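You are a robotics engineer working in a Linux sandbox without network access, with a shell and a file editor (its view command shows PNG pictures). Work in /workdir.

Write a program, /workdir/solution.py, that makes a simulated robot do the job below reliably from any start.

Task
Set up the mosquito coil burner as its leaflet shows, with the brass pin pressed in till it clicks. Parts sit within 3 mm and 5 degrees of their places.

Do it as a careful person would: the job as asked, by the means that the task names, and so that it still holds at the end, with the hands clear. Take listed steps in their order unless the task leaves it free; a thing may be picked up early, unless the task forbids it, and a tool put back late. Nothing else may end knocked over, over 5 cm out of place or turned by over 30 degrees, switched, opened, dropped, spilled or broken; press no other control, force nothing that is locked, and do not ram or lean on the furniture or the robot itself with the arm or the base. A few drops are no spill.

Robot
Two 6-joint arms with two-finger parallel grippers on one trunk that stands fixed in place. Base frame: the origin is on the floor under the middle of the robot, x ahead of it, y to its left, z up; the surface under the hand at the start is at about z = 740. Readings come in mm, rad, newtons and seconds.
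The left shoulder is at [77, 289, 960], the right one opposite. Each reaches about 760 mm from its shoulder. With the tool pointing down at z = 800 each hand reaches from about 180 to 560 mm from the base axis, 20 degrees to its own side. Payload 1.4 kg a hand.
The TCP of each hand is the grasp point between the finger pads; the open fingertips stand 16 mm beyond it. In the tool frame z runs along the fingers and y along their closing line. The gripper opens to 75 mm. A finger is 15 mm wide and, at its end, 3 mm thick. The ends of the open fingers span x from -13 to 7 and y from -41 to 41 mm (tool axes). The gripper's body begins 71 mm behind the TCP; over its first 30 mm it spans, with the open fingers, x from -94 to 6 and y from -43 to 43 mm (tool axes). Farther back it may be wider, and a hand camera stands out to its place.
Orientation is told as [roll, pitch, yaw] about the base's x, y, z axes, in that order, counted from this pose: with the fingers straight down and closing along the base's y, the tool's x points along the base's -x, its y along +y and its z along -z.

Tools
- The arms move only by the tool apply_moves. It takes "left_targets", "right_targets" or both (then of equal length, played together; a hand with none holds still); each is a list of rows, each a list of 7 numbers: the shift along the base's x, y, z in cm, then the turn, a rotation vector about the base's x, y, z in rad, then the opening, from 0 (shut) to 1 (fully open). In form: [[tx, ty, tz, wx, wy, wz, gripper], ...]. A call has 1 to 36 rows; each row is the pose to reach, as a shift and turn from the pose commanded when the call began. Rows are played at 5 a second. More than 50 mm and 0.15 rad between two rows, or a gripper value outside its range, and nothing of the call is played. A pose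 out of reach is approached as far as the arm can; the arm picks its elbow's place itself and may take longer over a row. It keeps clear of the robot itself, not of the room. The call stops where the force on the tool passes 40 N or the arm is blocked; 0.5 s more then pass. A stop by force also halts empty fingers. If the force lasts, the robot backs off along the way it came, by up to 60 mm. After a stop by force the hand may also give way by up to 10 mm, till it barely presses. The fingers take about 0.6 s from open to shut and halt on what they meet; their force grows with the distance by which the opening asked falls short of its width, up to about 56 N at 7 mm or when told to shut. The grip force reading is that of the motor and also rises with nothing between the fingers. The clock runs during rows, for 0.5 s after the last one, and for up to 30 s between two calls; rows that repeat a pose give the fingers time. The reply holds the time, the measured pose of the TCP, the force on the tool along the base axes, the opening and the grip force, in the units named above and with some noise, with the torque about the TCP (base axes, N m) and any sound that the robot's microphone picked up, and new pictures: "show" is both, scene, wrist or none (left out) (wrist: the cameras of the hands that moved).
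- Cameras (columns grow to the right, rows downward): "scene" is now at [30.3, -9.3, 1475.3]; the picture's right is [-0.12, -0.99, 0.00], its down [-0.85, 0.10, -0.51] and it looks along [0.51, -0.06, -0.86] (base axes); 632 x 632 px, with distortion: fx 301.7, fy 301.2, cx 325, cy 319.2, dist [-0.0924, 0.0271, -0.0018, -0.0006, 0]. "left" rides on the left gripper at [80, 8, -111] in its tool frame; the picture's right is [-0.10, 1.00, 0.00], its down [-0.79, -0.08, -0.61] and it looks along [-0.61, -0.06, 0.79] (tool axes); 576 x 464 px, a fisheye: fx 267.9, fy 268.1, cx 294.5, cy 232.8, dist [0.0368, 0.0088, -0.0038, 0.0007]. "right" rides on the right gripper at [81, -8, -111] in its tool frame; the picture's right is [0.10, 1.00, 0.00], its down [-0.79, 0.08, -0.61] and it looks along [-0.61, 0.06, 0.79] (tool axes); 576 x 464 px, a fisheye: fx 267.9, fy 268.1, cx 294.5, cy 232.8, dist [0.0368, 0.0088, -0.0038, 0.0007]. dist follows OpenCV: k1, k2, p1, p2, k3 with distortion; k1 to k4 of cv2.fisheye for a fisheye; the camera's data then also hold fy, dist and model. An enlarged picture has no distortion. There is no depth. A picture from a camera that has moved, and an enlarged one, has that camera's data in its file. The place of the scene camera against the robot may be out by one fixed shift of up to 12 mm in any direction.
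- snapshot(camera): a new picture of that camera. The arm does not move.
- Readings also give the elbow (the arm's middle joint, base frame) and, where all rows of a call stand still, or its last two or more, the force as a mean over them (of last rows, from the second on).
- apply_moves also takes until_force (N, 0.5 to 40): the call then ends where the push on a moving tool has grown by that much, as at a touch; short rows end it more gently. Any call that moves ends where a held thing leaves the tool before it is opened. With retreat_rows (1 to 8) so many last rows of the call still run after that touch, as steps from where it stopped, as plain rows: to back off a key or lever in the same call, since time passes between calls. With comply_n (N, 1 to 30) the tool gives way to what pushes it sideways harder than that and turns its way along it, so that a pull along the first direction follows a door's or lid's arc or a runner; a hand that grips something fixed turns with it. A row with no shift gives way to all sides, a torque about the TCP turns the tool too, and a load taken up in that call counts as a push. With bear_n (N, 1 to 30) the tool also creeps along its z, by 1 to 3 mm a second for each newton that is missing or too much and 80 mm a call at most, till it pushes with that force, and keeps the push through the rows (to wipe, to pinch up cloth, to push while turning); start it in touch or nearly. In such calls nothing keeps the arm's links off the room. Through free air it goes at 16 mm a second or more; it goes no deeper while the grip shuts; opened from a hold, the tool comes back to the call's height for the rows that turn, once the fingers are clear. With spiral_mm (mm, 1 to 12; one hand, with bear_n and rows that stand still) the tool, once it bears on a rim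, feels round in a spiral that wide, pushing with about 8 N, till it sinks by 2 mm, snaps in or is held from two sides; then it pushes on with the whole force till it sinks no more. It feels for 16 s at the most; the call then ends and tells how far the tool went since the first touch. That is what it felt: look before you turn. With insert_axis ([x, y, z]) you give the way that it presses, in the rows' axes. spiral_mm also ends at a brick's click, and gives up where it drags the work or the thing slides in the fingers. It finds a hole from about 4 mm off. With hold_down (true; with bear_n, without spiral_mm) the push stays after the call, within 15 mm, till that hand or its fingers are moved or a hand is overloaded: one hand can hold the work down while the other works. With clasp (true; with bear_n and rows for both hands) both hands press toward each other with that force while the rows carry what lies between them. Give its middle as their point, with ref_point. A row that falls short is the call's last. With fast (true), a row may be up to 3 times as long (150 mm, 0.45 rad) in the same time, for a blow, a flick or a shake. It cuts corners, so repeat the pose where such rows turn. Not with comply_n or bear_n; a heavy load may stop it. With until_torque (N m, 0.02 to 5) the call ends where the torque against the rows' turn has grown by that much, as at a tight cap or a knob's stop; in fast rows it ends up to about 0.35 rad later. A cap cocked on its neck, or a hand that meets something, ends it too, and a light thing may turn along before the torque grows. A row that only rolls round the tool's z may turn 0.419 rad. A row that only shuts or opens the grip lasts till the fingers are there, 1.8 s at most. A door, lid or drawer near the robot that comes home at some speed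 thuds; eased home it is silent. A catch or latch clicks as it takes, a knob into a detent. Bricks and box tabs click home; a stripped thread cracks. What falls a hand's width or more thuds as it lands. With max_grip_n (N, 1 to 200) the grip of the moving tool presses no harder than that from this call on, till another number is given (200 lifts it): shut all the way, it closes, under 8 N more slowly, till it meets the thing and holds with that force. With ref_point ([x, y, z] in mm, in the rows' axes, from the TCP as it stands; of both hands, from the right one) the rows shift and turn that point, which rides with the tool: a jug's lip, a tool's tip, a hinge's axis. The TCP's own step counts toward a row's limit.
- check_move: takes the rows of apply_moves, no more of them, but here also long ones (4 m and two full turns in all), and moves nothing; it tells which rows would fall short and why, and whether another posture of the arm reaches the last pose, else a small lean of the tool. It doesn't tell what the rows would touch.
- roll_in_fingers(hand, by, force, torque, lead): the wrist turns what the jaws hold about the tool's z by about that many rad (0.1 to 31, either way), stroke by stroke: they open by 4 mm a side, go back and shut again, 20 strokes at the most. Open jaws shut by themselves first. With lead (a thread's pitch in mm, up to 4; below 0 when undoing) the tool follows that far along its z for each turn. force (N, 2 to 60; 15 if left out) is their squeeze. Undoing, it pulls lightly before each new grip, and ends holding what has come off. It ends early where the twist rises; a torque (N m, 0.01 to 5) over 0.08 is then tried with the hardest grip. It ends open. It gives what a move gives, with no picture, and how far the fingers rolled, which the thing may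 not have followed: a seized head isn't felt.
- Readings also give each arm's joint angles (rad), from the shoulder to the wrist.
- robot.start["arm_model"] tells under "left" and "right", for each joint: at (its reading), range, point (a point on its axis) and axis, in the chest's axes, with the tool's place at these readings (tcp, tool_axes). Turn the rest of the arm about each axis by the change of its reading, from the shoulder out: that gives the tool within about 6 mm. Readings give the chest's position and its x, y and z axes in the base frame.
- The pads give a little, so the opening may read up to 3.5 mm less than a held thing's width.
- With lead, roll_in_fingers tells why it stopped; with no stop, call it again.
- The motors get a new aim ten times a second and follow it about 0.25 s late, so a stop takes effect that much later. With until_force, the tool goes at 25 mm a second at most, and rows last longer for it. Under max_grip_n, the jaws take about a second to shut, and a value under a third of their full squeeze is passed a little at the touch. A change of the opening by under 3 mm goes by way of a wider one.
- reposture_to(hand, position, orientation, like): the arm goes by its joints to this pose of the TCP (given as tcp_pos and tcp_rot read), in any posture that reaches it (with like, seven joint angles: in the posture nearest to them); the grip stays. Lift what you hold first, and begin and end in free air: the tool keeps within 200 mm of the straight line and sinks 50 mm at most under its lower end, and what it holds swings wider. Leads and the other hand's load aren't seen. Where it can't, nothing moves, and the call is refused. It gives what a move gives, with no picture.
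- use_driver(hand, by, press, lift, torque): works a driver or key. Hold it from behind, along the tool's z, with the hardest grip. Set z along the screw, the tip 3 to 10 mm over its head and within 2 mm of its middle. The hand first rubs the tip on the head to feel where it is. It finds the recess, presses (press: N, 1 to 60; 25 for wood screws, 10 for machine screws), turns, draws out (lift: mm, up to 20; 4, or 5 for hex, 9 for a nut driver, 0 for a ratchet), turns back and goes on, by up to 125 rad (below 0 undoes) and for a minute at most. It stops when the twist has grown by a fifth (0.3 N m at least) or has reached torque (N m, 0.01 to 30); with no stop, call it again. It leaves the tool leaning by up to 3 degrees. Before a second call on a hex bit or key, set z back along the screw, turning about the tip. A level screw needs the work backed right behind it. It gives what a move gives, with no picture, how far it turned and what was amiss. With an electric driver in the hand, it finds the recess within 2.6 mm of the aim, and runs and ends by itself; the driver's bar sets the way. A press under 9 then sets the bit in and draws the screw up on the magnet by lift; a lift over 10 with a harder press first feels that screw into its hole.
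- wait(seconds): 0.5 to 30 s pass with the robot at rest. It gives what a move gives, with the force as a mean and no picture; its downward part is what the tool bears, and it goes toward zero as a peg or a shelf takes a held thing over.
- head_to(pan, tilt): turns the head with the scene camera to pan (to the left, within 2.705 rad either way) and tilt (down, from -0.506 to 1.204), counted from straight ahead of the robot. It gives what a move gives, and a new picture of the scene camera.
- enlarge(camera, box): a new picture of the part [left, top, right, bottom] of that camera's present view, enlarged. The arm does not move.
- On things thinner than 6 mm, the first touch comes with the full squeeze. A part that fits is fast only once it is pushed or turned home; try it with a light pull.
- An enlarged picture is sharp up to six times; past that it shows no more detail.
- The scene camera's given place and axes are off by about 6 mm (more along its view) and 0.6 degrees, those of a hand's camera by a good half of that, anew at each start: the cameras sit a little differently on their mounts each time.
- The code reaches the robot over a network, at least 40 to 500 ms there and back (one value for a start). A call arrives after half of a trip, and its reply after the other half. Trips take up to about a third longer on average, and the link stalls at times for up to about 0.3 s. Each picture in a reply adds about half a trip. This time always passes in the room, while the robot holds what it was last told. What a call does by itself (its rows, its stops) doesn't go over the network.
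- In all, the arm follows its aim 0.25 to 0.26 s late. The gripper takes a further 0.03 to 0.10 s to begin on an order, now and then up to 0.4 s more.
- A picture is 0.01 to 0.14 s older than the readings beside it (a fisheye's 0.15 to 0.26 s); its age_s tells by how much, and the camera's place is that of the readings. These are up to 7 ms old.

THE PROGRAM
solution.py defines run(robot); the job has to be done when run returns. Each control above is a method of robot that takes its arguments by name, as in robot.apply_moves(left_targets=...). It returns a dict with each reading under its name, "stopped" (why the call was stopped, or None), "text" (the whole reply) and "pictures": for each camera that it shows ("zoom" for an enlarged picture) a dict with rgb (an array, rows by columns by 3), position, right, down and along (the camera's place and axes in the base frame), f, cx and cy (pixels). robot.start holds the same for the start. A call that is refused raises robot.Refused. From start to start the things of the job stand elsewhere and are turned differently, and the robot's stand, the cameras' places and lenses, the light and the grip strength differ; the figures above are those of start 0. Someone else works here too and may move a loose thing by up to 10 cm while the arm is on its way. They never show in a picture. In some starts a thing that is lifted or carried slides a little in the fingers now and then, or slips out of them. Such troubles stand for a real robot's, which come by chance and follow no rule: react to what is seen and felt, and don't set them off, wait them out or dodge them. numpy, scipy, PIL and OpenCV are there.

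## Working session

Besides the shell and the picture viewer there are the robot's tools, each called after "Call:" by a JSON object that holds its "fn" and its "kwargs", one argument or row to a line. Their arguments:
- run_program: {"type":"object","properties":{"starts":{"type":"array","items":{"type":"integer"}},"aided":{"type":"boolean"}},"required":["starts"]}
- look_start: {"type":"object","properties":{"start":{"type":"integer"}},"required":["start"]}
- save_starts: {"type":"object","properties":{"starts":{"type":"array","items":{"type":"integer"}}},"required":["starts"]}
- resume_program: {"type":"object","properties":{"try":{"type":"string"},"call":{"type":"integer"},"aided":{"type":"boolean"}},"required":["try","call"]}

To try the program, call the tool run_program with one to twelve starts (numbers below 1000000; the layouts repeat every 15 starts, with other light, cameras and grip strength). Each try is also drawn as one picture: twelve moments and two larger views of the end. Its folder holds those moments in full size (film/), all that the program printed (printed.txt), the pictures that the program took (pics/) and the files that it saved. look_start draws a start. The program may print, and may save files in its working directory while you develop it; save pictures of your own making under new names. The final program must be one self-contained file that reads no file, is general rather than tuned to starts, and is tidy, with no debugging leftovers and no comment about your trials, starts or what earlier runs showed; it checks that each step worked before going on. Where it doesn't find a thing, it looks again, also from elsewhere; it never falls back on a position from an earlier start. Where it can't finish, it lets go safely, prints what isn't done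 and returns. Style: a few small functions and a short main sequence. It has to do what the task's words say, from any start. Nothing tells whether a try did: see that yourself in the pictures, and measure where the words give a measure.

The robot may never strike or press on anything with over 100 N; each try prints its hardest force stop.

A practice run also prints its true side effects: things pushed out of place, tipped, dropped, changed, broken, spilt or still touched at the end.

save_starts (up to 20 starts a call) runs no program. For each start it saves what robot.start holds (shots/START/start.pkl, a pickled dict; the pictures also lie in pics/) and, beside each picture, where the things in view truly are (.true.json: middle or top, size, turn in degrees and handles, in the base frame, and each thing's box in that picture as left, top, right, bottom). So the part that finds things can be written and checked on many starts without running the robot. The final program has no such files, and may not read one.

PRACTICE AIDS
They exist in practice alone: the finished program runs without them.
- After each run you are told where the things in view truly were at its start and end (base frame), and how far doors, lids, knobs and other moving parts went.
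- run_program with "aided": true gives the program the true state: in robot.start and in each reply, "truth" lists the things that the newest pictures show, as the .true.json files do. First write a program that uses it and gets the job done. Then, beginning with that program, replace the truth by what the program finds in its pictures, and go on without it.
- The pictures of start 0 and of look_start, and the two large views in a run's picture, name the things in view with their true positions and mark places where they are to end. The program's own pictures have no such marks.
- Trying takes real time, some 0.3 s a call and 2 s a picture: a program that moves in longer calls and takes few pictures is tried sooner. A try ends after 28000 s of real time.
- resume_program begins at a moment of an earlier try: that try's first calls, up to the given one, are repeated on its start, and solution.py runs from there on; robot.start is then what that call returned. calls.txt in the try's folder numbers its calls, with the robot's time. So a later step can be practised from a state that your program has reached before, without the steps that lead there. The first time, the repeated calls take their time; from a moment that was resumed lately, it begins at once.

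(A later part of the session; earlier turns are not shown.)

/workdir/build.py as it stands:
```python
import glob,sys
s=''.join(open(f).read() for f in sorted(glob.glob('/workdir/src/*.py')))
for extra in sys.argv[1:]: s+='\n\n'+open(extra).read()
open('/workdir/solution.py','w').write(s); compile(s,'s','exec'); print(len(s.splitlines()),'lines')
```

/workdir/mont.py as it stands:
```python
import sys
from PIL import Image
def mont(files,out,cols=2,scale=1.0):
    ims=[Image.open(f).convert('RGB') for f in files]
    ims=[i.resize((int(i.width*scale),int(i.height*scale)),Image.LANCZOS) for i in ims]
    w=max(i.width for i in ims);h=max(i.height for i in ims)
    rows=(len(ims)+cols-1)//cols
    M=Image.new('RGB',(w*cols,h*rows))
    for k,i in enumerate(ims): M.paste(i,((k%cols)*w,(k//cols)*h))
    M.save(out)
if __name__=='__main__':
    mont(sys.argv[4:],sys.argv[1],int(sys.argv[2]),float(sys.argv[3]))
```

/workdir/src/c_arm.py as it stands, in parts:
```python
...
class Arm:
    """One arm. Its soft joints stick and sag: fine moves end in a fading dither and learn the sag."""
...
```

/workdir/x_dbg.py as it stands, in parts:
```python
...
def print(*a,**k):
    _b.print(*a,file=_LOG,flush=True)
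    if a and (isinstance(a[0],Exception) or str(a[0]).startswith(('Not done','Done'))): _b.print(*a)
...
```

```bash
cd /workdir && ./lg 17 | grep -n 'CHECK' ; awk '/FIT cover/{c++} c==1' runs/026_start17/log.txt | cut -c1-150 | head -70
```

```text
28: CHECK [1.17 0.03 0.16] 0.2 0.76
61: CHECK [-0.47 -0.28 -0.45] 0.7 0.81
86: CHECK [0.38 -0.25 0.26] 0.2 0.83
113: CHECK [-0.68 0.3 -2.6 ] 1.9 0.67
FIT cover after call 131
survey []
      #75 dish 0.84 at [384.6 -38.  739.9] lean 1.3 moved [-17.4  18.    5. ] 0.2s
      #76 cover 0.84 at [582.1 156.1 728.1] lean 2.3 moved [ 0.1  6.1 16.6] 0.1s
  plan left fits True at [574. 154. 740.] lean 0 tilt 25 q [0.28 0.87 1.24 0.57 1.59 0.  ]
pick ['left', 'cover']
    glide [570.3 154.9 884.1] miss [ 0.  -1.3  5.7] F [ 1.8 -0.2  0.1] gap 48.1 t 316.1
      #77 cover 0.84 at [603.  165.3 741.2] lean 1.0 moved [28.7 11.6  1.2] 0.8s
    settle [601.5 167.  855.9] miss [ 2.7 -1.1  5.1] F [-0.5  0.9  0.3] gap 48.1 t 322.7
      #78 cover 0.74 at [605.3 164.1 741. ] lean 0.6 moved [-0.2 -1.7 -0.8] 0.1s
    settle [601.9 164.1 832.1] miss [-1.   0.5 -0.1] F [-0.8  0.4 -0.2] gap 48.1 t 328.1
      #79 cover 0.76 at [605.7 163.9 742. ] lean 0.7 moved [-0.2  0.9  1. ] 0.1s
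    settle [600.7 165.7 821. ] miss [-0.2 -0.1  0.1] F [ 0.1 -0.1  0.6] gap 48.1 t 333.0
      #80 cover 0.75 at [604.8 164.4 741.2] lean 0.7 moved [ 0.  -0.1 -0.7] 0.1s
    grip (0, 30) force 29.2 F [ 0.  -0.3  0.1] gap 22.1 t 336.4
lift ['left']
    settle [600.6 165.1 838.6] miss [ -6.1   1.8 -11.5] F [-0.1 -0.6 -2.2] gap 22.1 t 341.8
      #81 cover 0.75 at [597.5 166.1 748. ] lean 1.2 moved [ 0.3 -0.5  0.3] 0.0s
insert ['left', 'cover']
    glide [594.5 166.9 899.1] miss [-0.9 -0.1  2.7] F [-1.   1.  -2.4] gap 22.1 t 344.2
    glide [381.5 -34.7 907.6] miss [-0.   0.6 -5.2] F [ 1.   0.6 -1.5] gap 22.1 t 348.7
      #82 cover 0.73 at [383.8 -36.3 823.1] lean 1.3 moved [ 0.   0.  -0.1] 0.0s
      #83 dish 0.65 at [410.6 -35.4 745.7] lean 2.2 moved [25.7  2.7  5.7] 1.4s
      #84 dish 0.62 at [410.4 -35.3 746.2] lean 2.1 moved [25.5  2.7  6.2] 0.5s
  OFF [-25.82  -3.68  55.46] lean 3.4 held [-0.5  0.1 10.4] bend [-0.2  2.1  0.3]
    settle [405.  -26.3 903.1] miss [-1.2  1.4 -3. ] F [-1.3  0.7 -2. ] gap 22.1 t 356.6
      #85 cover 0.75 at [406.4 -27.5 820.8] lean 1.0 moved [-0.   0.  -0.1] 0.0s
      #86 dish 0.64 at [409.1 -29.9 745.6] lean 0.3 moved [ 0.6 -0.1  0.2] 0.1s
      #87 dish 0.67 at [409.1 -29.8 745.7] lean 0.4 moved [ 0.6 -0.1  0.3] 0.5s
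  OFF [-2.49  2.8  52.84] lean 0.9 held [-0.63  0.07 10.56] bend [0.2 1.9 0.1]
    settle [405.1 -27.2 861. ] miss [ 0.3  0.7 -0.8] F [ 0.8 -0.3 -1.5] gap 22.1 t 363.9
      #88 cover 0.76 at [408.8 -29.8 780.9] lean 0.3 moved [-0.1  0.1  0. ] 0.0s
      #89 dish 0.82 at [409.5 -31.3 745.4] lean 0.2 moved [ 0.8 -0.5 -0.3] 0.1s
  OFF [-0.78  1.43 13.34] lean 0.5 held [-0.66  0.01 10.55] bend [-0.   2.   0.2]
    settle [406.1 -27.2 860.6] miss [-1.  -0.5 -0.2] F [ 1.1 -0.6 -1.8] gap 22.1 t 368.7
      #90 cover 0.76 at [408.4 -31.4 781.3] lean 0.2 moved [-0.  -0.   0.1] 0.0s
      #91 dish 0.81 at [409.3 -31.3 745.5] lean 0.1 moved [-0.4 -0.4  0.1] 0.1s
  OFF [-0.89 -0.03 13.58] lean 0.3 held [-0.51  0.18 10.36] bend [0.  2.  0.2]
    settle [405.7 -28.  848.6] miss [ 0.1 -0.1  0.5] F [ 2.  -1.6 -1.4] gap 22.1 t 376.3
      #92 cover 0.60 at [409.3 -31.8 769.7] lean 0.2 moved [ 0.1 -0.4 -0.2] 0.0s
      #93 dish 0.78 at [408.9 -32.  745.9] lean 0.2 moved [-0.3 -0.7  0.4] 0.1s
  OFF [0.4  0.34 1.62] lean 0.3 held [-0.72  0.13 10.72] bend [0.2 1.9 0.1]
    settle [405.1 -28.8 846.5] miss [0.2 0.3 0. ] F [ 0.9 -0.4 -0.4] gap 22.1 t 381.3
release ['left']
    grip (42.5,) force 0.0 F [ 0.7 -0.2 -0.2] gap 42.1 t 383.3
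    settle [405.6 -29.2 876.9] miss [ 3.9 -2.7  7.4] F [ 0.  -0.1  0.7] gap 42.1 t 389.1
check ['left', 'cover']
      #94 dish 0.76 at [408.5 -31.6 745.5] lean 0.3 moved [-0.4  0.8 -0.4] 0.1s
      #95 cover 0.67 at [408.1 -30.7 765.1] lean 1.9 moved [-0.8  1.4 -2. ] 0.1s
  CHECK [-0.68  0.3  -2.6 ] 1.9 0.67
the cover is not on its seat
clear []
    glide [409.5 -31.9 920.3] miss [ 1.7 -1.7  0.3] F [ 0.4 -0.8 -0.2] gap 42.1 t 391.7
    glide [200. 480. 960.] miss [3.1 2.5 3.5] F [-0.2 -0.1  1.1] gap 42.1 t 398.4
```

```bash
cd /workdir/runs && python3 ../mont.py ../tmp/a.png 3 0.9 026_start16/v086.jpg 026_start16/v097.jpg 026_start16/v098.jpg 026_start17/v089.jpg 026_start17/v092.jpg 026_start17/v095.jpg; awk '/FIT cover/{c++} c>=2&&c<=4' 026_start17/log.txt | cut -c1-150 | head -70
```

```text
FIT cover after call 171
survey []
      #96 dish 0.37 at [755.3 -41.5 737.3] lean 3.7 moved [19.3 -1.5  2.3] 0.2s
      #97 dish 0.58 at [384.6 -37.9 743.1] lean 0.4 moved [-24.2  -6.8  -2.4] 0.2s
      #98 cover 0.64 at [393.4 -38.2 745.3] lean 1.2 moved [-2.6  9.8 33.8] 0.1s
      #99 cover 0.63 at [798.3 -43.1 724.7] lean 10.2 moved [-19.7  -3.1  13.2] 0.1s
      #100 cover 0.62 at [ 837.  -211.6  696.4] lean 0.8 moved [ 37.   -7.6 -15.1] 0.1s
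      #101 cover 0.55 at [804.3  95.3 738.2] lean 2.6 moved [-13.7  -2.7  26.7] 0.2s
      #102 cover 0.67 at [392.5 -38.5 745.9] lean 3.8 moved [-16.5  -6.4 -21.3] 0.1s
      #103 dish 0.56 at [760.1 -41.5 734.2] lean 15.3 moved [26.1 -3.5 -0.8] 2.2s
      #104 dish 0.53 at [394.6 -38.9 739.2] lean 21.7 moved [-14.1  -7.9  -6.3] 2.3s
  plan left fits False at [395. -38. 746.] lean 0 tilt 10 q [0.79 0.87 1.18 0.88 1.57 0.  ]
pick ['left', 'cover']
    glide [393.8 -36.5 890.6] miss [ 1.  -1.9  5.4] F [ 0.7 -0.7  0.2] gap 48.1 t 419.4
      #105 cover 0.72 at [407.9 -29.  762.9] lean 1.7 moved [12.9  8.8 17.1] 0.8s
    settle [408.3 -31.4 877.7] miss [ 1.2 -1.   1.4] F [ 0.6 -0.1 -0.1] gap 48.1 t 425.2
      #106 cover 0.66 at [409.3 -32.6 763.2] lean 0.2 moved [-0.2  0.   0.3] 0.1s
      #107 cover 0.74 at [409.3 -32.5 763.2] lean 0.3 moved [-0.2  0.1  0.3] 0.3s
    settle [407.7 -31.8 855. ] miss [ 2.1 -1.1  4.3] F [ 1.8 -2.2 -0.3] gap 48.1 t 431.2
      #108 cover 0.68 at [409.2 -33.4 764. ] lean 0.6 moved [ 0.3 -0.4  0.9] 0.1s
    settle [407.7 -31.2 843.9] miss [ 0.1 -0.7 -0.1] F [-0.2  1.6  0.3] gap 48.1 t 436.3
      #109 cover 0.69 at [409.2 -32.3 763.9] lean 0.5 moved [ 0.3  0.2 -0.1] 0.1s
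    grip (0, 30) force 28.9 F [ 0.  -0.2  0.6] gap 22.0 t 439.9
lift ['left']
    settle [408.5 -32.6 863.4] miss [-1.7  1.2 -6.8] F [ 0.9 -1.  -2.5] gap 22.0 t 445.5
      #110 cover 0.77 at [405.1 -29.8 774.8] lean 2.1 moved [-0.8  0.3 -0.4] 0.0s
the cover needs a new grip
clear []
set_down ['left']
  plan left fits False at [380. 100. 740.] lean 0 tilt 10 q [0.56 0.52 1.8  0.62 1.59 0.01]
  plan left fits False at [340. 100. 740.] lean 0 tilt 10 q [0.63 0.42 1.97 0.56 1.59 0.01]
  plan left fits False at [380.  60. 740.] lean 0 tilt 10 q [0.65 0.6  1.68 0.67 1.59 0.01]
  plan left fits False at [380. 140. 740.] lean 0 tilt 10 q [0.47 0.46 1.9  0.58 1.59 0.01]
  plan left fits False at [420. 100. 740.] lean 0 tilt 10 q [0.51 0.64 1.61 0.69 1.59 0.01]
  plan left fits False at [340.  60. 740.] lean 0 tilt 10 q [0.71 0.5  1.85 0.6  1.59 0.01]
  plan left fits False at [340. 140. 740.] lean 0 tilt 10 q [0.53 0.35 2.07 0.52 1.59 0.01]
  plan left fits False at [420.  60. 740.] lean 0 tilt 10 q [0.59 0.72 1.48 0.75 1.59 0.01]
    glide [379.6 100.7 851.9] miss [ 14.3 -26.5   7.7] F [ 1.3 -3.2 -1.6] gap 22.0 t 456.8
    settle [379.6 100.7 839.9] miss [ 13.8 -26.9  15.2] F [ 0.7 -2.5  1.2] gap 22.0 t 461.0
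    settle [379.6 100.7 814.9] miss [ 17.3 -27.9  35.4] F [-1.  -3.  14.7] gap 22.1 t 470.4
release ['left']
    grip (42.5,) force 0.7 F [-0.5 -2.3 10.9] gap 42.1 t 472.3
    settle [395.6  80.2 874.3] miss [-5.  11.7 -4.1] F [-0.4  0.6 -0.8] gap 42.1 t 480.3
    glide [390.6  91.9 930.2] miss [-3.6  5.1 -4.4] F [ 0.   0.6 -1.1] gap 42.1 t 482.1
    glide [200. 480. 960.] miss [-4.5 -1.1  1.4] F [-0.1  0.1  0.2] gap 42.1 t 487.5
FIT cover after call 204
survey []
      #111 dish 0.37 at [754.3 -41.  744.8] lean 3.4 moved [18.3  1.   3.4] 0.2s
      #112 dish 0.45 at [812.8 -45.9 712.7] lean 3.3 moved [ 48.5  -5.4 -27.3] 0.2s
      #113 cover 0.51 at [382.1  48.5 763.1] lean 1.5 moved [-11.9   8.5  45.3] 0.2s
      #114 cover 0.57 at [780.7 -41.2 745.4] lean 3.0 moved [-37.3   0.8  27.6] 0.1s
      #115 cover 0.61 at [ 836.5 -211.4  702.9] lean 0.8 moved [ 36.5  -7.4 -15. ] 0.1s
      #116 cover 0.56 at [803.5  95.2 745.1] lean 2.4 moved [-14.5  -2.8  27.3] 0.1s
      #117 cover 0.66 at [379.   49.7 767.5] lean 7.9 moved [-21.5 -17.7  -1.4] 0.1s
      #118 dish 0.60 at [758.6 -42.  743.1] lean 13.5 moved [24.6 -4.   1.7] 2.3s
      #119 dish 0.44 at [774.1 -43.7 747.7] lean 33.8 moved [ 9.8 -3.2  7.7] 2.3s
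  plan left fits False at [379.  50. 767.] lean 8 tilt 10 q [ 0.69  0.74  1.33  1.01  1.57 -0.21]
pick ['left', 'cover']
    glide [384.7  42.4 923.8] miss [-2.6  5.6  1.2] F [-0.3 -0.3 -0.2] gap 48.1 t 508.1
    glide [384.7  42.4 911.8] miss [-2.2  5.4  2.6] F [-0.3  0.1  0.5] gap 48.1 t 509.6
      #120 cover 0.82 at [398.8  61.6 770.4] lean 12.8 moved [19.8 12.   2.9] 0.7s
    settle [402.8  45.9 883.6] miss [-1.1  5.6 -0.7] F [ 0.2 -0.9 -0.3] gap 48.1 t 515.7
      #121 cover 0.76 at [398.8  59.9 771.3] lean 12.7 moved [-0.  -1.7  0.9] 0.1s
    settle [402.9  44.4 861.6] miss [-1.   4.4 -0.3] F [-1.1 -0.2 -1.1] gap 48.1 t 520.8
      #122 cover 0.78 at [398.3  59.8 772.1] lean 12.3 moved [-0.5 -0.1  0.8] 0.1s
    settle [402.   44.8 850.5] miss [-0.6  1.2  1. ] F [-0.4  0.2  0.9] gap 48.1 t 525.7
      #123 cover 0.78 at [398.6  58.9 772. ] lean 12.0 moved [ 0.3 -0.8 -0.1] 0.1s
    settle [402.1  44.4 850.5] miss [ 0.1  0.3 -1.5] F [-0.9  0.1  1.2] gap 48.1 t 530.1
      #124 cover 0.77 at [398.3  58.9 772.2] lean 12.2 moved [-0.3 -0.   0.2] 0.1s
    grip (0, 30) force 29.0 F [-0.3  0.4  0.2] gap 22.3 t 533.3
```

View /workdir/tmp/a.png

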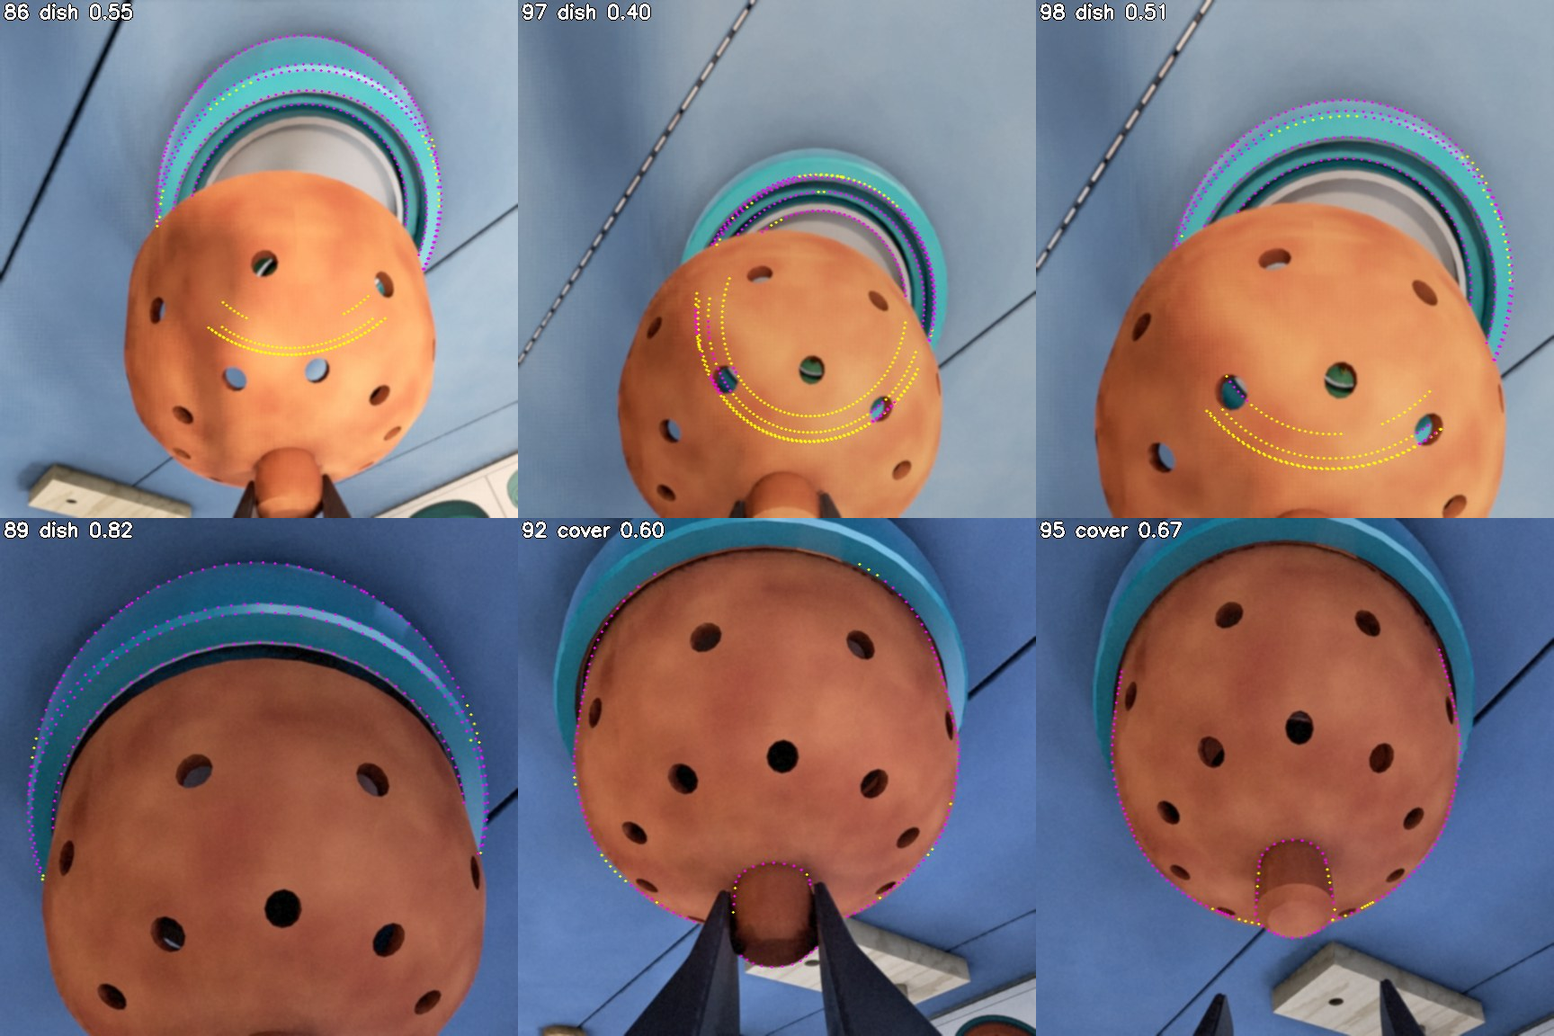

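```bash
cd /workdir && awk '/FIT pin/{c++} /FIT coil/{d++} c>=1&&d<=1' runs/026_start18/log.txt | grep -v '#.* dish\|#.* cover' | sed 's/  */ /g' | cut -c1-140 | head -170
```

```text
FIT pin after call 42
survey []
 #27 pin 0.90 at [ 634.1 -187.8 729.6] lean 2.0 moved [ 0.1 0.2 -1. ] 0.1s
 #28 pin 0.66 at [ 630.3 -187.1 756.1] lean 47.7 moved [13.2 0.9 17.4] 0.1s
 #29 pin 0.64 at [ 650.1 -194.5 747.4] lean 86.0 moved [37.6 -6.5 -4.7] 0.1s
 #30 pin 0.70 at [ 605.3 -179.1 779.3] lean 130.7 moved [-10.5 8.9 15.8] 0.1s
 #31 coil 0.92 at [ 510.5 -284.6 767.5] lean 0.3 moved [-13.5 5.4 17.9] 0.2s
 plan right fits True at [ 626. -185. 740.] lean 0 tilt 30 q [0.2 1.08 1.07 0.47 1.57 0. ]
pick ['right', 'pin']
 glide [ 621.2 -186.3 847.2] miss [0.3 0.2 2.7] F [ 0.2 0.3 -0.9] gap 51.9 t 112.2
 glide [ 621.2 -186.3 835.2] miss [2. 0.3 5. ] F [ 1.2 -0.5 0.8] gap 51.9 t 113.6
 #33 pin 0.89 at [ 662.2 -170.8 758.8] lean 6.8 moved [36.1 14.5 18.8] 1.7s
 settle [ 647.4 -172.1 819.9] miss [-2.5 -0.5 -2.2] F [-2.6 -0.2 -0.4] gap 51.9 t 121.0
 #34 pin 0.77 at [ 649.8 -171.6 758.2] lean 0.3 moved [-2.5 -0.4 3.4] 0.1s
 settle [ 644.8 -172.8 800.3] miss [ 0.8 -0.1 0.4] F [ 0. -1. -0.7] gap 51.9 t 126.0
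 #35 pin 0.78 at [ 648.9 -171.4 758.5] lean 0.3 moved [-0.8 0.5 0.4] 0.1s
 settle [ 643.8 -172.4 788.7] miss [-0.3 0.6 -2.3] F [ 0.6 0.9 -0.6] gap 51.9 t 131.1
 #36 pin 0.76 at [ 648.9 -171.9 758.7] lean 0.3 moved [ 0.2 -0.5 0.2] 0.1s
 settle [ 643.8 -172.9 788.9] miss [-0.4 0.1 -0.7] F [-0.2 0.4 -0.2] gap 51.9 t 135.5
 #37 pin 0.77 at [ 647.9 -171.6 759. ] lean 0.1 moved [-0.9 0.3 0.3] 0.1s
 grip (0, 40) force 34.4 F [ 1.3 0.2 -1. ] gap 24.6 t 138.9
lift ['right']
 settle [ 642.7 -172.8 805.6] miss [-2.6 -1.6 -6.5] F [-0.2 -0.7 -0.8] gap 24.6 t 144.4
 #38 pin 0.80 at [ 645.3 -173.2 770.2] lean 0.6 moved [ 0.4 0.1 -0.3] 0.1s
insert ['right', 'pin']
 !! call 63 apply_moves heard None stopped stopped in row 5 (right hand): the held thing left the tool; the commanded pose is now the measur
the right arm was stopped: stopped in row 5 (right hand): the held thing left the tool; the commanded pose is now the measured one
clear []
 grip (16.0,) force 0.0 F [-0.2 -0.5 -0.4] gap 15.9 t 150.5
 glide [ 639.8 -174.1 868.1] miss [-0.2 0.5 -2.2] F [ 1.7 0.5 -0.2] gap 15.9 t 151.9
 glide [ 200. -480. 960.] miss [ 1.5 -0.9 2.5] F [-0.3 -0.1 -0.6] gap 15.9 t 158.2
FIT pin after call 67
survey []
 #40 pin 0.57 at [ 657.8 -287.7 742.2] lean 3.0 moved [-20.2 4.3 11.6] 0.1s
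 #41 pin 0.85 at [ 652.1 -290.3 749.6] lean 50.5 moved [-9. 1.7 10.9] 0.1s
 #42 pin 0.57 at [ 666.5 -302.1 731.9] lean 89.1 moved [ 10. -10.1 -20.2] 0.1s
 #43 pin 0.65 at [ 694.4 -311.1 716.4] lean 123.1 moved [ 34.6 -19.1 -47.1] 0.1s
 #44 coil 0.92 at [ 510. -284.3 768. ] lean 0.3 moved [-14. 5.7 18.5] 0.3s
 plan right fits False at [ 659. -293. 742.] lean 52 tilt 90 q [-0.06 1.09 1.22 0.06 1.28 -0.09]
pick ['right', 'pin']
 glide [ 669.5 -294.3 852.5] miss [ 1.4 -1.6 9.1] F [-0.3 -0.5 -0.6] gap 51.9 t 169.5
 glide [ 669.5 -294.3 828.5] miss [ 3.3 -0.9 11.6] F [1.1 0.5 0.7] gap 51.9 t 171.0
 #46 pin 0.86 at [ 680.5 -290.6 762.9] lean 49.5 moved [21.9 2.7 20.4] 1.7s
 settle [ 690.6 -291. 819.3] miss [ 0.6 -0.4 5.7] F [-1.2 -0.8 -0.3] gap 51.9 t 177.8
 #47 pin 0.75 at [ 681.5 -292.8 763.1] lean 49.5 moved [ 1. -2.2 0.2] 0.1s
 settle [ 691.7 -293.2 796.5] miss [ 2. -0.8 2.2] F [ 2. -0.6 -0.9] gap 51.9 t 183.2
 #48 pin 0.75 at [ 682.6 -292.2 762.9] lean 49.2 moved [ 1.1 0.6 -0.2] 0.1s
 settle [ 692.7 -292.6 784.3] miss [ 0.7 -0.1 1.4] F [ 1.3 -1.1 0.2] gap 51.9 t 188.5
 #49 pin 0.70 at [ 682.4 -290.7 762.5] lean 49.3 moved [-0.2 1.5 -0.4] 0.1s
 settle [ 692.5 -291.1 784. ] miss [-1. 0.2 -0.8] F [-0.2 -0.4 0. ] gap 51.9 t 192.9
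 #50 pin 0.71 at [ 682.1 -290.4 762.6] lean 49.2 moved [-0.3 0.2 0. ] 0.1s
 grip (0, 40) force 35.6 F [-0.9 0. 0.3] gap 24.9 t 196.3
lift ['right']
 settle [ 692.2 -290.8 801.1] miss [-2.5 0.6 -5.8] F [ 1. 1. -0.7] gap 24.9 t 201.7
 #51 pin 0.69 at [ 679.2 -289.7 774.8] lean 50.3 moved [-0.1 0.1 -0.1] 0.1s
the pin needs a new grip
clear []
set_down ['right']
 plan left fits True at [330. 86. 742.] lean 52 tilt 20 q [0.27 0.79 1.85 0.68 1.09 1.19]
 glide [ 689.7 -290.2 877. ] miss [-1.4 0.6 -7.2] F [ 1.2 -0.1 -0.9] gap 24.9 t 208.3
 glide [336.5 94.8 877. ] miss [-0.3 -0.6 -3.3] F [ 1.1 1.2 -0.6] gap 24.9 t 215.8
 glide [336.5 94.8 793. ] miss [-0.3 -0.4 1.2] F [-0.5 0. -1.1] gap 24.9 t 218.0
 settle [336.5 94.8 781. ] miss [1.9 3.7 6.4] F [-0.1 0.1 -0.1] gap 24.9 t 222.2
 settle [336.5 94.8 756. ] miss [12.9 18.8 31.2] F [-0.5 -1.8 6.7] gap 24.9 t 229.7
release ['right']
 grip (45.8,) force 0.1 F [-0.4 -0.2 -0.6] gap 45.8 t 231.3
 settle [351.6 114.3 820. ] miss [-0.5 -0.2 -2.4] F [-0.6 -0.5 -1. ] gap 45.8 t 240.6
 glide [351.1 114.1 877.6] miss [2.9 3.7 6.5] F [ 0.9 -0.7 -0.2] gap 45.8 t 242.4
 glide [ 200. -480. 960.] miss [-2.6 5.3 14.1] F [ 0.4 -0.2 0. ] gap 45.8 t 250.1
FIT pin after call 97
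survey []
 #53 pin 0.55 at [359.5 87.3 707.6] lean 1.4 moved [ 5.5 -0.7 -23. ] 0.1s
 #54 pin 0.91 at [346. 77.6 742.7] lean 49.9 moved [ 8.8 -10.4 3.9] 0.2s
 #55 pin 0.78 at [342.7 77. 750. ] lean 89.8 moved [ 10.2 -11. -2.1] 0.2s
 #56 pin 0.58 at [358.9 85.6 730.7] lean 121.8 moved [ 23.1 -2.4 -32.8] 0.2s
 #57 coil 0.92 at [ 511. -284.9 766.7] lean 0.3 moved [-13. 5.1 17.1] 0.4s
 plan left fits True at [346. 77. 742.] lean 52 tilt 20 q [0.28 0.84 1.74 0.74 1.09 1.18]
pick ['left', 'pin']
 glide [359.1 95.2 841.4] miss [4.6 0.6 4.7] F [-1.2 0.1 0.1] gap 51.3 t 261.4
 glide [359.1 95.2 829.4] miss [3.5 0.9 4.6] F [-0.2 0.3 -0.6] gap 51.3 t 262.9
 #59 pin 0.88 at [356.6 72.6 740.8] lean 51.3 moved [10.5 -4.8 -1.6] 1.8s
 settle [369.6 90.3 797.9] miss [ 1.5 -0. 1.7] F [-0.5 0.5 -0.2] gap 51.3 t 270.2
 #60 pin 0.73 at [356.9 74. 741.3] lean 51.4 moved [0.3 1.4 0.5] 0.1s
 settle [370. 91.7 775.3] miss [ 0.6 -0.2 0.6] F [-0.8 0.6 -0.4] gap 51.3 t 275.4
 #61 pin 0.73 at [357.1 74.3 741. ] lean 51.3 moved [ 0.1 0.3 -0.3] 0.1s
 settle [370.1 92. 763. ] miss [ 1.3 -0.3 1.4] F [ 1. -0.2 -0.5] gap 51.3 t 280.6
 #62 pin 0.71 at [357. 74.4 740.8] lean 51.2 moved [-0. 0.1 -0.2] 0.1s
 grip (0, 40) force 35.4 F [ 0.2 -0.8 1. ] gap 24.9 t 284.1
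lift ['left']
 settle [371.5 91.6 782.5] miss [ 0.2 1.2 -2.3] F [-1.2 0.2 -0.8] gap 24.9 t 289.7
 #63 pin 0.74 at [357.4 75.5 756.6] lean 51.3 moved [ 0.2 -0.3 0.2] 0.1s
insert ['left', 'pin']
 glide [371.7 92.8 852.2] miss [ 0.9 0.4 -2.6] F [-0.5 0.1 -0.7] gap 24.9 t 292.4
 glide [365.4 -95.3 852.2] miss [-0.7 1.7 1. ] F [ 0.4 -1.1 -0.9] gap 24.6 t 297.8
 glide [365.4 -95.3 840.2] miss [-1. 0.3 3.5] F [ 1.5 -0.8 0.1] gap 24.6 t 299.2
 #64 pin 0.75 at [366. -99. 811.5] lean 2.2 moved [-0.6 -0.2 0.1] 0.2s
 OFF [-16.49 8.08 43.01] lean 2.2 held [-0.33 0.21 11.53] bend [-0.5 2.5 0.1]
 settle [ 379.8 -103.5 837.2] miss [-1.9 0.9 -1.7] F [-0.7 -0.3 -0.4] gap 24.6 t 307.2
 #66 pin 0.75 at [ 380.3 -106. 803.3] lean 0.6 moved [-0. 0. 0.] 0.1s
 OFF [-2.91 0.72 34. ] lean 0.7 held [-0.31 0.23 11.5 ] bend [-0.4 2.6 0.1]
 settle [ 380.4 -103.2 819. ] miss [-1.3 0.3 -0.2] F [ 0.1 -0.4 0.1] gap 24.6 t 312.9
 #68 pin 0.76 at [ 381.7 -106.2 786.8] lean 0.1 moved [0. 0.2 0.1] 0.1s
 OFF [-1.37 0.63 17.64] lean 0.1 held [-0.19 0.29 11.31] bend [-0.5 2.4 0.1]
 settle [ 380.6 -103.5 818.7] miss [-0.1 0. 0.6] F [-0.1 -0.3 -0.7] gap 24.6 t 318.0
 #70 pin 0.75 at [ 383. -107.1 787.2] lean 0.3 moved [-0.1 -0.2 -0.1] 0.1s
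 OFF [-0.32 -0.41 18.04] lean 0.4 held [-0.26 0.2 11.45] bend [-0.4 2.4 0.1]
 settle [ 380.7 -103.3 806.8] miss [-0.1 -0.4 2.8] F [-0.7 2.2 -0.9] gap 24.6 t 326.1
 #72 pin 0.79 at [ 382.7 -106.5 777.7] lean 1.4 moved [-0.5 0.8 0.2] 0.1s
 OFF [-0.25 0.59 8.63] lean 1.2 held [-0.01 0.29 11.11] bend [-0.4 2.3 0.1]
 settle [ 380.4 -103.8 799.9] miss [-0.3 -0.2 5. ] F [-0.8 0. 1.9] gap 24.6 t 332.2
press ['left']
 !! call 134 apply_moves heard snap stopped None
 push 10 F [-0.2 0.3 8.9] gap 24.6 t 334.9 HEARD snap
 push 0 F [ 0.2 -0.3 0.3] gap 24.6 t 337.5
 #74 pin 0.79 at [ 382.7 -107.2 768.8] lean 0.3 moved [-0.2 0.2 0.1] 0.1s
 OFF [-0.4 0.73 -0.14] lean 0.4 held [ 0.1 0.29 10.96] bend [-0.4 2.4 0.1]
release ['left']
 grip (45.8,) force 0.0 F [ 0.6 -0.8 0.5] gap 45.5 t 340.8
 settle [ 380.3 -104.4 830.5] miss [ 0.9 -0.6 1. ] F [ 0. -0.8 -0.2] gap 45.5 t 346.6
check ['left', 'pin']
 #77 pin 0.77 at [ 383.2 -106.4 768.5] lean 0.8 moved [ 0.5 0.7 -0.3] 0.1s
 CHECK [-0.19 0.34 -0.73] 0.8 0.77
clear []
 glide [ 381.2 -105. 879.5] miss [-0.4 1. -3.4] F [ 0.1 0.2 -1.2] gap 45.5 t 349.5
 glide [200. 480. 960.] miss [1.2 2.8 2.3] F [-0.1 -0.4 0.1] gap 45.5 t 357.1
FIT coil after call 143
survey []
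 #79 coil 0.92 at [ 510.5 -284.6 767. ] lean 0.3 moved [-13.5 5.4 17.9] 0.3s
 plan right fits True at [ 510. -285. 767.] lean 0 tilt 10 q [0.04 0.77 1.58 0.49 1.59 0. ]
pick ['right', 'coil']
 glide [ 508.7 -282.7 856.3] miss [-4.9 -0.9 14.3] F [-1.2 -0.7 0.1] gap 74.8 t 366.5
 glide [ 508.7 -282.7 844.3] miss [-1.7 -0.6 17.7] F [0.2 0.3 1.3] gap 74.8 t 367.9
 #81 coil 0.92 at [ 526.6 -275.7 784.9] lean 0.6 moved [16.1 8.9 17.9] 2.7s
 settle [ 524.9 -273.3 832.4] miss [-5.1 -0.7 10.7] F [ 0.5 0. -1.2] gap 74.8 t 375.8
 #82 coil 0.80 at [ 527.4 -275.5 785. ] lean 0.7 moved [ 0.6 -0.6 -0. ] 0.2s
 settle [ 525.3 -273.2 809.3] miss [0.9 0.8 0. ] F [ 1. -0.7 -0.8] gap 74.8 t 381.6
 #83 coil 0.82 at [ 527.2 -274.7 784.6] lean 0.1 moved [-0.1 0.2 -0.3] 0.2s
 settle [ 525.3 -273. 797. ] miss [ -4.7 -0.1 -12. ] F [-1.1 0.7 -0.1] gap 74.8 t 387.5
 #84 coil 0.81 at [ 527.2 -275.6 783.2] lean 0.2 moved [-0.1 -0.9 -1.4] 0.2s
 settle [ 525.2 -273.9 795.6] miss [ -6.3 0.1 -16. ] F [-0.2 -0.4 0. ] gap 74.8 t 392.4
 #85 coil 0.82 at [ 527.2 -274.9 782.9] lean 0.1 moved [ 0. 0.6 -0.3] 0.2s
 settle [ 525.2 -273.3 795.3] miss [ -6.5 -0.7 -18.4] F [ 0.9 -0.8 0.2] gap 74.8 t 396.9
 #86 coil 0.82 at [ 527.1 -274.7 783. ] lean 0.1 moved [-0.1 0.3 0. ] 0.2s
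 settle [ 525.1 -273. 795.3] miss [ -6.7 -1.3 -19. ] F [ 0. -0.2 0.4] gap 74.8 t 401.4
 #87 coil 0.81 at [ 527.2 -274.4 782.9] lean 0.1 moved [ 0.1 0.2 -0.1] 0.2s
 settle [ 525.2 -272.8 795.3] miss [ -6. -0.4 -17.7] F [-1.1 0.1 1.1] gap 74.8 t 405.9
 #88 coil 0.81 at [ 527.1 -274.1 783.1] lean 0.0 moved [-0. 0.4 0.2] 0.1s
 settle [ 525.1 -272.4 795.4] miss [ -6.6 -1.2 -19.8] F [ 1.2 -0.3 -0.2] gap 74.8 t 410.4
 #89 coil 0.82 at [ 527.2 -274. 783.1] lean 0.0 moved [ 0.1 0.1 -0. ] 0.2s
cannot get the fingers round the coil
clear []
 glide [ 518.5 -273.6 859.6] miss [ -4.5 -0.1 -19.2] F [-0.3 -1.1 0.2] gap 74.8 t 412.9
 glide [ 200. -480. 960.] miss [ 1.7 -2. 4.5] F [ 0.7 -0.6 -0.1] gap 74.8 t 417.5
```

```bash
cd /workdir && cp runs/026_start18/state143.pkl tmp/resume.pkl && cp x_dbg.py tmp/x_dbg0.py && cat > tmp/x_t.py <<'EOF'
_play=Arm.play
def _p(self,path,**k):
    _play(self,path,**k); r=self.reading
    print('   PLAY',len(path),'cmd',self.command,'sag',self.sag,'q',self.joints, '\n', r['text'][:260].replace('\n',' | '))
    if _S['calls']>162: raise SystemError
Arm.play=_p
EOF
python3 build.py x_dbg.py tmp/x_t.py
```

```text
975 lines
```

Call:
{"fn": "resume_program", "kwargs": {
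  "try": "026_start18",
  "call": 143
}}

```text
start 18: the program ran to its end; ended at 406 s after 21 calls; force stops 0; side effects: none; picture: runs/027_start18/film.png
truly, at the start (base frame, mm): burner dish middle [384.0, -97.0, 756.0], turned 84.0 degrees; ash pan middle [369.0, 123.0, 750.0], turned 154.0 degrees; mosquito coil middle [524.0, -279.0, 778.0], turned -81.0 degrees; burner cover middle [572.0, -25.0, 780.0], turned -34.0 degrees; coil pin middle [645.0, -182.0, 761.0], turned 25.0 degrees; coil rest middle [490.0, -285.0, 761.0], turned -81.0 degrees; new drag disc middle [470.0, -530.0, 744.0], turned -90.0 degrees; reel spool middle [610.0, -505.0, 765.0], turned -90.0 degrees
truly, at the end (base frame, mm): burner dish middle [384.0, -98.0, 756.0], turned 84.0 degrees; ash pan middle [385.0, -98.0, 762.0], turned 131.0 degrees; mosquito coil middle [524.0, -279.0, 778.0], turned -81.0 degrees; burner cover middle [572.0, -25.0, 780.0], turned -34.0 degrees; coil pin middle [384.0, -98.0, 783.0], turned 160.0 degrees; coil rest middle [489.0, -285.0, 761.0], turned -81.0 degrees; reel spool middle [610.0, -505.0, 765.0], turned -90.0 degrees; new drag disc middle [470.0, -530.0, 744.0], turned -90.0 degrees; pressure plate middle [680.0, -605.0, 746.0], turned -90.0 degrees; burner leaflet middle [799.0, -34.0, 873.0], turned -88.0 degrees
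Traceback (most recent call last):
  File "solution.py", line 917, in g
    r=f(self,*a,**k)
  File "solution.py", line 463, in settle
    self.play(np.vstack([path, np.tile(end, (13, 1))]) + dither, fast=True)
    ~~~~~~~~~^^^^^^^^^^^^^^^^^^^^^^^^^^^^^^^^^^^^^^^^^^^^^^^^^^^^^^^^^^^^^^
  File "solution.py", line 974, in _p
    if _S['calls']>162: raise SystemError
                        ^^^^^^^^^^^^^^^^^
SystemError
```

```bash
cd /workdir && cut -c1-330 $(ls -d runs/*_start18 | tail -1)/log.txt | head -70
```

```text
clear []
FIT coil after call 143
survey []
      #1 dish 0.85 at [367.4 -99.1 740.5] lean 0.4 moved [-22.6   6.9   4.9] 0.2s
      #2 coil 0.92 at [ 510.7 -284.7  766.7] lean 0.3 moved [-13.3   5.3  17.6] 0.3s
      #3 cover 0.83 at [560.5 -28.2 731.4] lean 1.8 moved [-1.5  5.8 19.8] 0.1s
  plan right fits True at [ 511. -285.  767.] lean 0 tilt 10 q [0.04 0.77 1.58 0.49 1.59 0.  ]
pick ['right', 'coil']
   PLAY 18 cmd [0.04 0.64 1.41 0.82 1.58 0.  ] sag [-0.   -0.   -0.05  0.08 -0.    0.  ] q [ 0.04  0.54  1.58  0.64  1.58 -0.  ] 
 time: 366.6 | left_tcp_pos: [201.3, 482.6, 962.3] | left_tcp_rot: [0.0, -0.049, 0.695] | left_wrist_force: [0.6, -0.7, 0.6] | left_ft_torque: [0.02, 0.0, -0.02] | left_finger_gap: 45.5 | left_grasp_force: 0.0 | left_joint angles: [-0.883, -0.033, 0.0, 1.922, 1.206, 1.56, -0
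    glide [ 508.9 -282.9  856.1] miss [-5.8 -1.  13.7] F [-0.8  0.   0.6] gap 74.8 t 366.6
   PLAY 2 cmd [0.04 0.65 1.44 0.78 1.58 0.  ] sag [-0.   -0.   -0.05  0.08 -0.    0.  ] q [ 0.04  0.56  1.59  0.61  1.58 -0.  ] 
 time: 368.0 | left_tcp_pos: [201.3, 482.6, 962.3] | left_tcp_rot: [0.0, -0.049, 0.695] | left_wrist_force: [0.3, 0.4, 0.7] | left_ft_torque: [0.04, 0.01, -0.04] | left_finger_gap: 45.5 | left_grasp_force: 0.0 | left_joint angles: [-0.883, -0.033, 0.0, 1.922, 1.206, 1.56, -0
    glide [ 508.9 -282.9  844.1] miss [-2.1 -0.5 17.2] F [ 1.4 -0.6  0.4] gap 74.8 t 368.0
      #4 coil 0.92 at [ 527.2 -275.5  784.9] lean 0.7 moved [16.5  9.2 18.2] 2.7s
   PLAY 18 cmd [ 0.07  0.74  1.34  0.79  1.57 -0.1 ] sag [-0.   -0.   -0.05  0.08 -0.    0.  ] q [ 0.06  0.65  1.51  0.62  1.55 -0.1 ] 
 time: 375.8 | left_tcp_pos: [201.3, 482.5, 962.3] | left_tcp_rot: [-0.001, -0.049, 0.695] | left_wrist_force: [-0.2, 0.0, 0.3] | left_ft_torque: [0.04, 0.02, 0.01] | left_finger_gap: 45.5 | left_grasp_force: 0.1 | left_joint angles: [-0.883, -0.033, 0.0, 1.922, 1.206, 1.56,
    settle [ 525.4 -273.   832.4] miss [-5.6 -0.3 11.2] F [-0.7  0.5 -0.5] gap 74.8 t 375.8
      #5 coil 0.80 at [ 527.5 -276.1  784.8] lean 0.6 moved [ 0.1 -1.4 -0.3] 0.2s
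   PLAY 21 cmd [ 0.07  0.82  1.35  0.72  1.58 -0.09] sag [ 0.    0.04 -0.08  0.08  0.    0.  ] q [ 0.07  0.73  1.52  0.53  1.57 -0.1 ] 
 time: 381.7 | left_tcp_pos: [201.2, 482.5, 962.3] | left_tcp_rot: [-0.002, -0.049, 0.696] | left_wrist_force: [0.1, -0.3, -1.0] | left_ft_torque: [-0.01, 0.01, 0.0] | left_finger_gap: 45.5 | left_grasp_force: 0.0 | left_joint angles: [-0.885, -0.033, 0.0, 1.922, 1.206, 1.56
    settle [ 525.4 -273.8  809.1] miss [ 1.3 -0.3  0.3] F [0.6 0.4 0.7] gap 74.8 t 381.7
      #6 coil 0.82 at [ 527.6 -275.   784.7] lean 0.1 moved [ 0.1  0.4 -0.1] 0.2s
   PLAY 21 cmd [ 0.07  0.86  1.37  0.68  1.58 -0.09] sag [ 0.    0.06 -0.08  0.08  0.01  0.  ] q [ 0.07  0.77  1.54  0.5   1.58 -0.1 ] 
 time: 387.7 | left_tcp_pos: [201.3, 482.5, 962.3] | left_tcp_rot: [-0.002, -0.049, 0.696] | left_wrist_force: [0.0, -0.6, 0.4] | left_ft_torque: [0.0, -0.05, 0.02] | left_finger_gap: 45.5 | left_grasp_force: 0.1 | left_joint angles: [-0.885, -0.033, 0.0, 1.922, 1.206, 1.56,
    settle [ 525.5 -273.5  797. ] miss [ -4.5  -0.  -11.1] F [0.  0.4 0.6] gap 74.8 t 387.7
      #7 coil 0.81 at [ 527.4 -275.5  783.5] lean 0.0 moved [-0.1 -0.4 -1.2] 0.2s
   PLAY 15 cmd [ 0.07  0.87  1.37  0.68  1.59 -0.09] sag [ 0.    0.07 -0.08  0.08  0.01  0.  ] q [ 0.07  0.79  1.54  0.49  1.58 -0.1 ] 
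 time: 392.4 | left_tcp_pos: [201.2, 482.5, 962.3] | left_tcp_rot: [-0.002, -0.049, 0.696] | left_wrist_force: [-0.5, 0.2, -0.2] | left_ft_torque: [0.0, 0.05, 0.03] | left_finger_gap: 45.5 | left_grasp_force: 0.1 | left_joint angles: [-0.885, -0.033, 0.0, 1.922, 1.206, 1.56,
    settle [ 525.4 -273.9  795.8] miss [ -6.5  -0.6 -15.6] F [-0.4  0.6 -0.4] gap 74.8 t 392.4
      #8 coil 0.81 at [ 527.4 -274.6  783.2] lean 0.0 moved [-0.   0.9 -0.2] 0.2s
   PLAY 14 cmd [ 0.07  0.88  1.37  0.68  1.59 -0.09] sag [ 0.    0.08 -0.08  0.08  0.01  0.  ] q [ 0.07  0.79  1.54  0.49  1.58 -0.09] 
 time: 396.9 | left_tcp_pos: [201.2, 482.4, 962.3] | left_tcp_rot: [-0.002, -0.049, 0.696] | left_wrist_force: [0.2, -0.4, 0.4] | left_ft_torque: [0.03, 0.02, -0.04] | left_finger_gap: 45.5 | left_grasp_force: 0.0 | left_joint angles: [-0.885, -0.033, 0.0, 1.922, 1.206, 1.56
    settle [ 525.4 -273.   795.6] miss [ -5.   -0.2 -17.4] F [-0.4 -0.7  0. ] gap 74.8 t 396.9
      #9 coil 0.82 at [ 527.4 -274.4  783.3] lean 0.1 moved [0.  0.2 0.1] 0.2s
   PLAY 14 cmd [ 0.07  0.88  1.37  0.67  1.59 -0.09] sag [ 0.    0.08 -0.08  0.08  0.01  0.  ] q [ 0.07  0.79  1.54  0.49  1.58 -0.09] 
 time: 401.4 | left_tcp_pos: [201.2, 482.5, 962.3] | left_tcp_rot: [-0.002, -0.049, 0.696] | left_wrist_force: [0.4, 0.0, 0.5] | left_ft_torque: [0.04, 0.03, 0.05] | left_finger_gap: 45.5 | left_grasp_force: 0.0 | left_joint angles: [-0.885, -0.033, 0.0, 1.922, 1.206, 1.56, 
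    settle [ 525.4 -272.7  795.6] miss [ -6.2  -1.8 -18.3] F [ 1.7  0.6 -0.7] gap 74.8 t 401.4
      #10 coil 0.81 at [ 527.4 -275.   783. ] lean 0.1 moved [ 0.  -0.7 -0.3] 0.2s
   PLAY 14 cmd [ 0.07  0.88  1.37  0.67  1.59 -0.09] sag [ 0.    0.08 -0.08  0.08  0.01  0.  ] q [ 0.07  0.79  1.54  0.49  1.58 -0.1 ] 
 time: 405.9 | left_tcp_pos: [201.3, 482.4, 962.3] | left_tcp_rot: [-0.002, -0.049, 0.696] | left_wrist_force: [0.2, 0.2, -0.2] | left_ft_torque: [0.03, 0.03, 0.0] | left_finger_gap: 45.5 | left_grasp_force: 0.0 | left_joint angles: [-0.883, -0.033, 0.0, 1.922, 1.206, 1.56, 
Traceback (most recent call last):
  File "solution.py", line 966, in run
    try: _run(_Proxy(robot))
         ~~~~^^^^^^^^^^^^^^^
  File "solution.py", line 876, in run
    job.fit(job.table.loose[0])
    ~~~~~~~^^^^^^^^^^^^^^^^^^^^
  File "solution.py", line 949, in _fit2
    return _fit(self,part)
  File "solution.py", line 854, in fit
    self.pick(arm, part, hold)
    ~~~~~~~~~^^^^^^^^^^^^^^^^^
  File "solution.py", line 917, in g
    r=f(self,*a,**k)
  File "solution.py", line 752, in pick
    arm.settle(table.where[part] @ hold, pace=3)
    ~~~~~~~~~~^^^^^^^^^^^^^^^^^^^^^^^^^^^^^^^^^^
  File "solution.py", line 917, in g
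    r=f(self,*a,**k)
  File "solution.py", line 463, in settle
    self.play(np.vstack([path, np.tile(end, (13, 1))]) + dither, fast=True)
    ~~~~~~~~~^^^^^^^^^^^^^^^^^^^^^^^^^^^^^^^^^^^^^^^^^^^^^^^^^^^^^^^^^^^^^^
  File "solution.py", line 974, in _p
    if _S['calls']>162: raise SystemError
                        ^^^^^^^^^^^^^^^^^
SystemError
```

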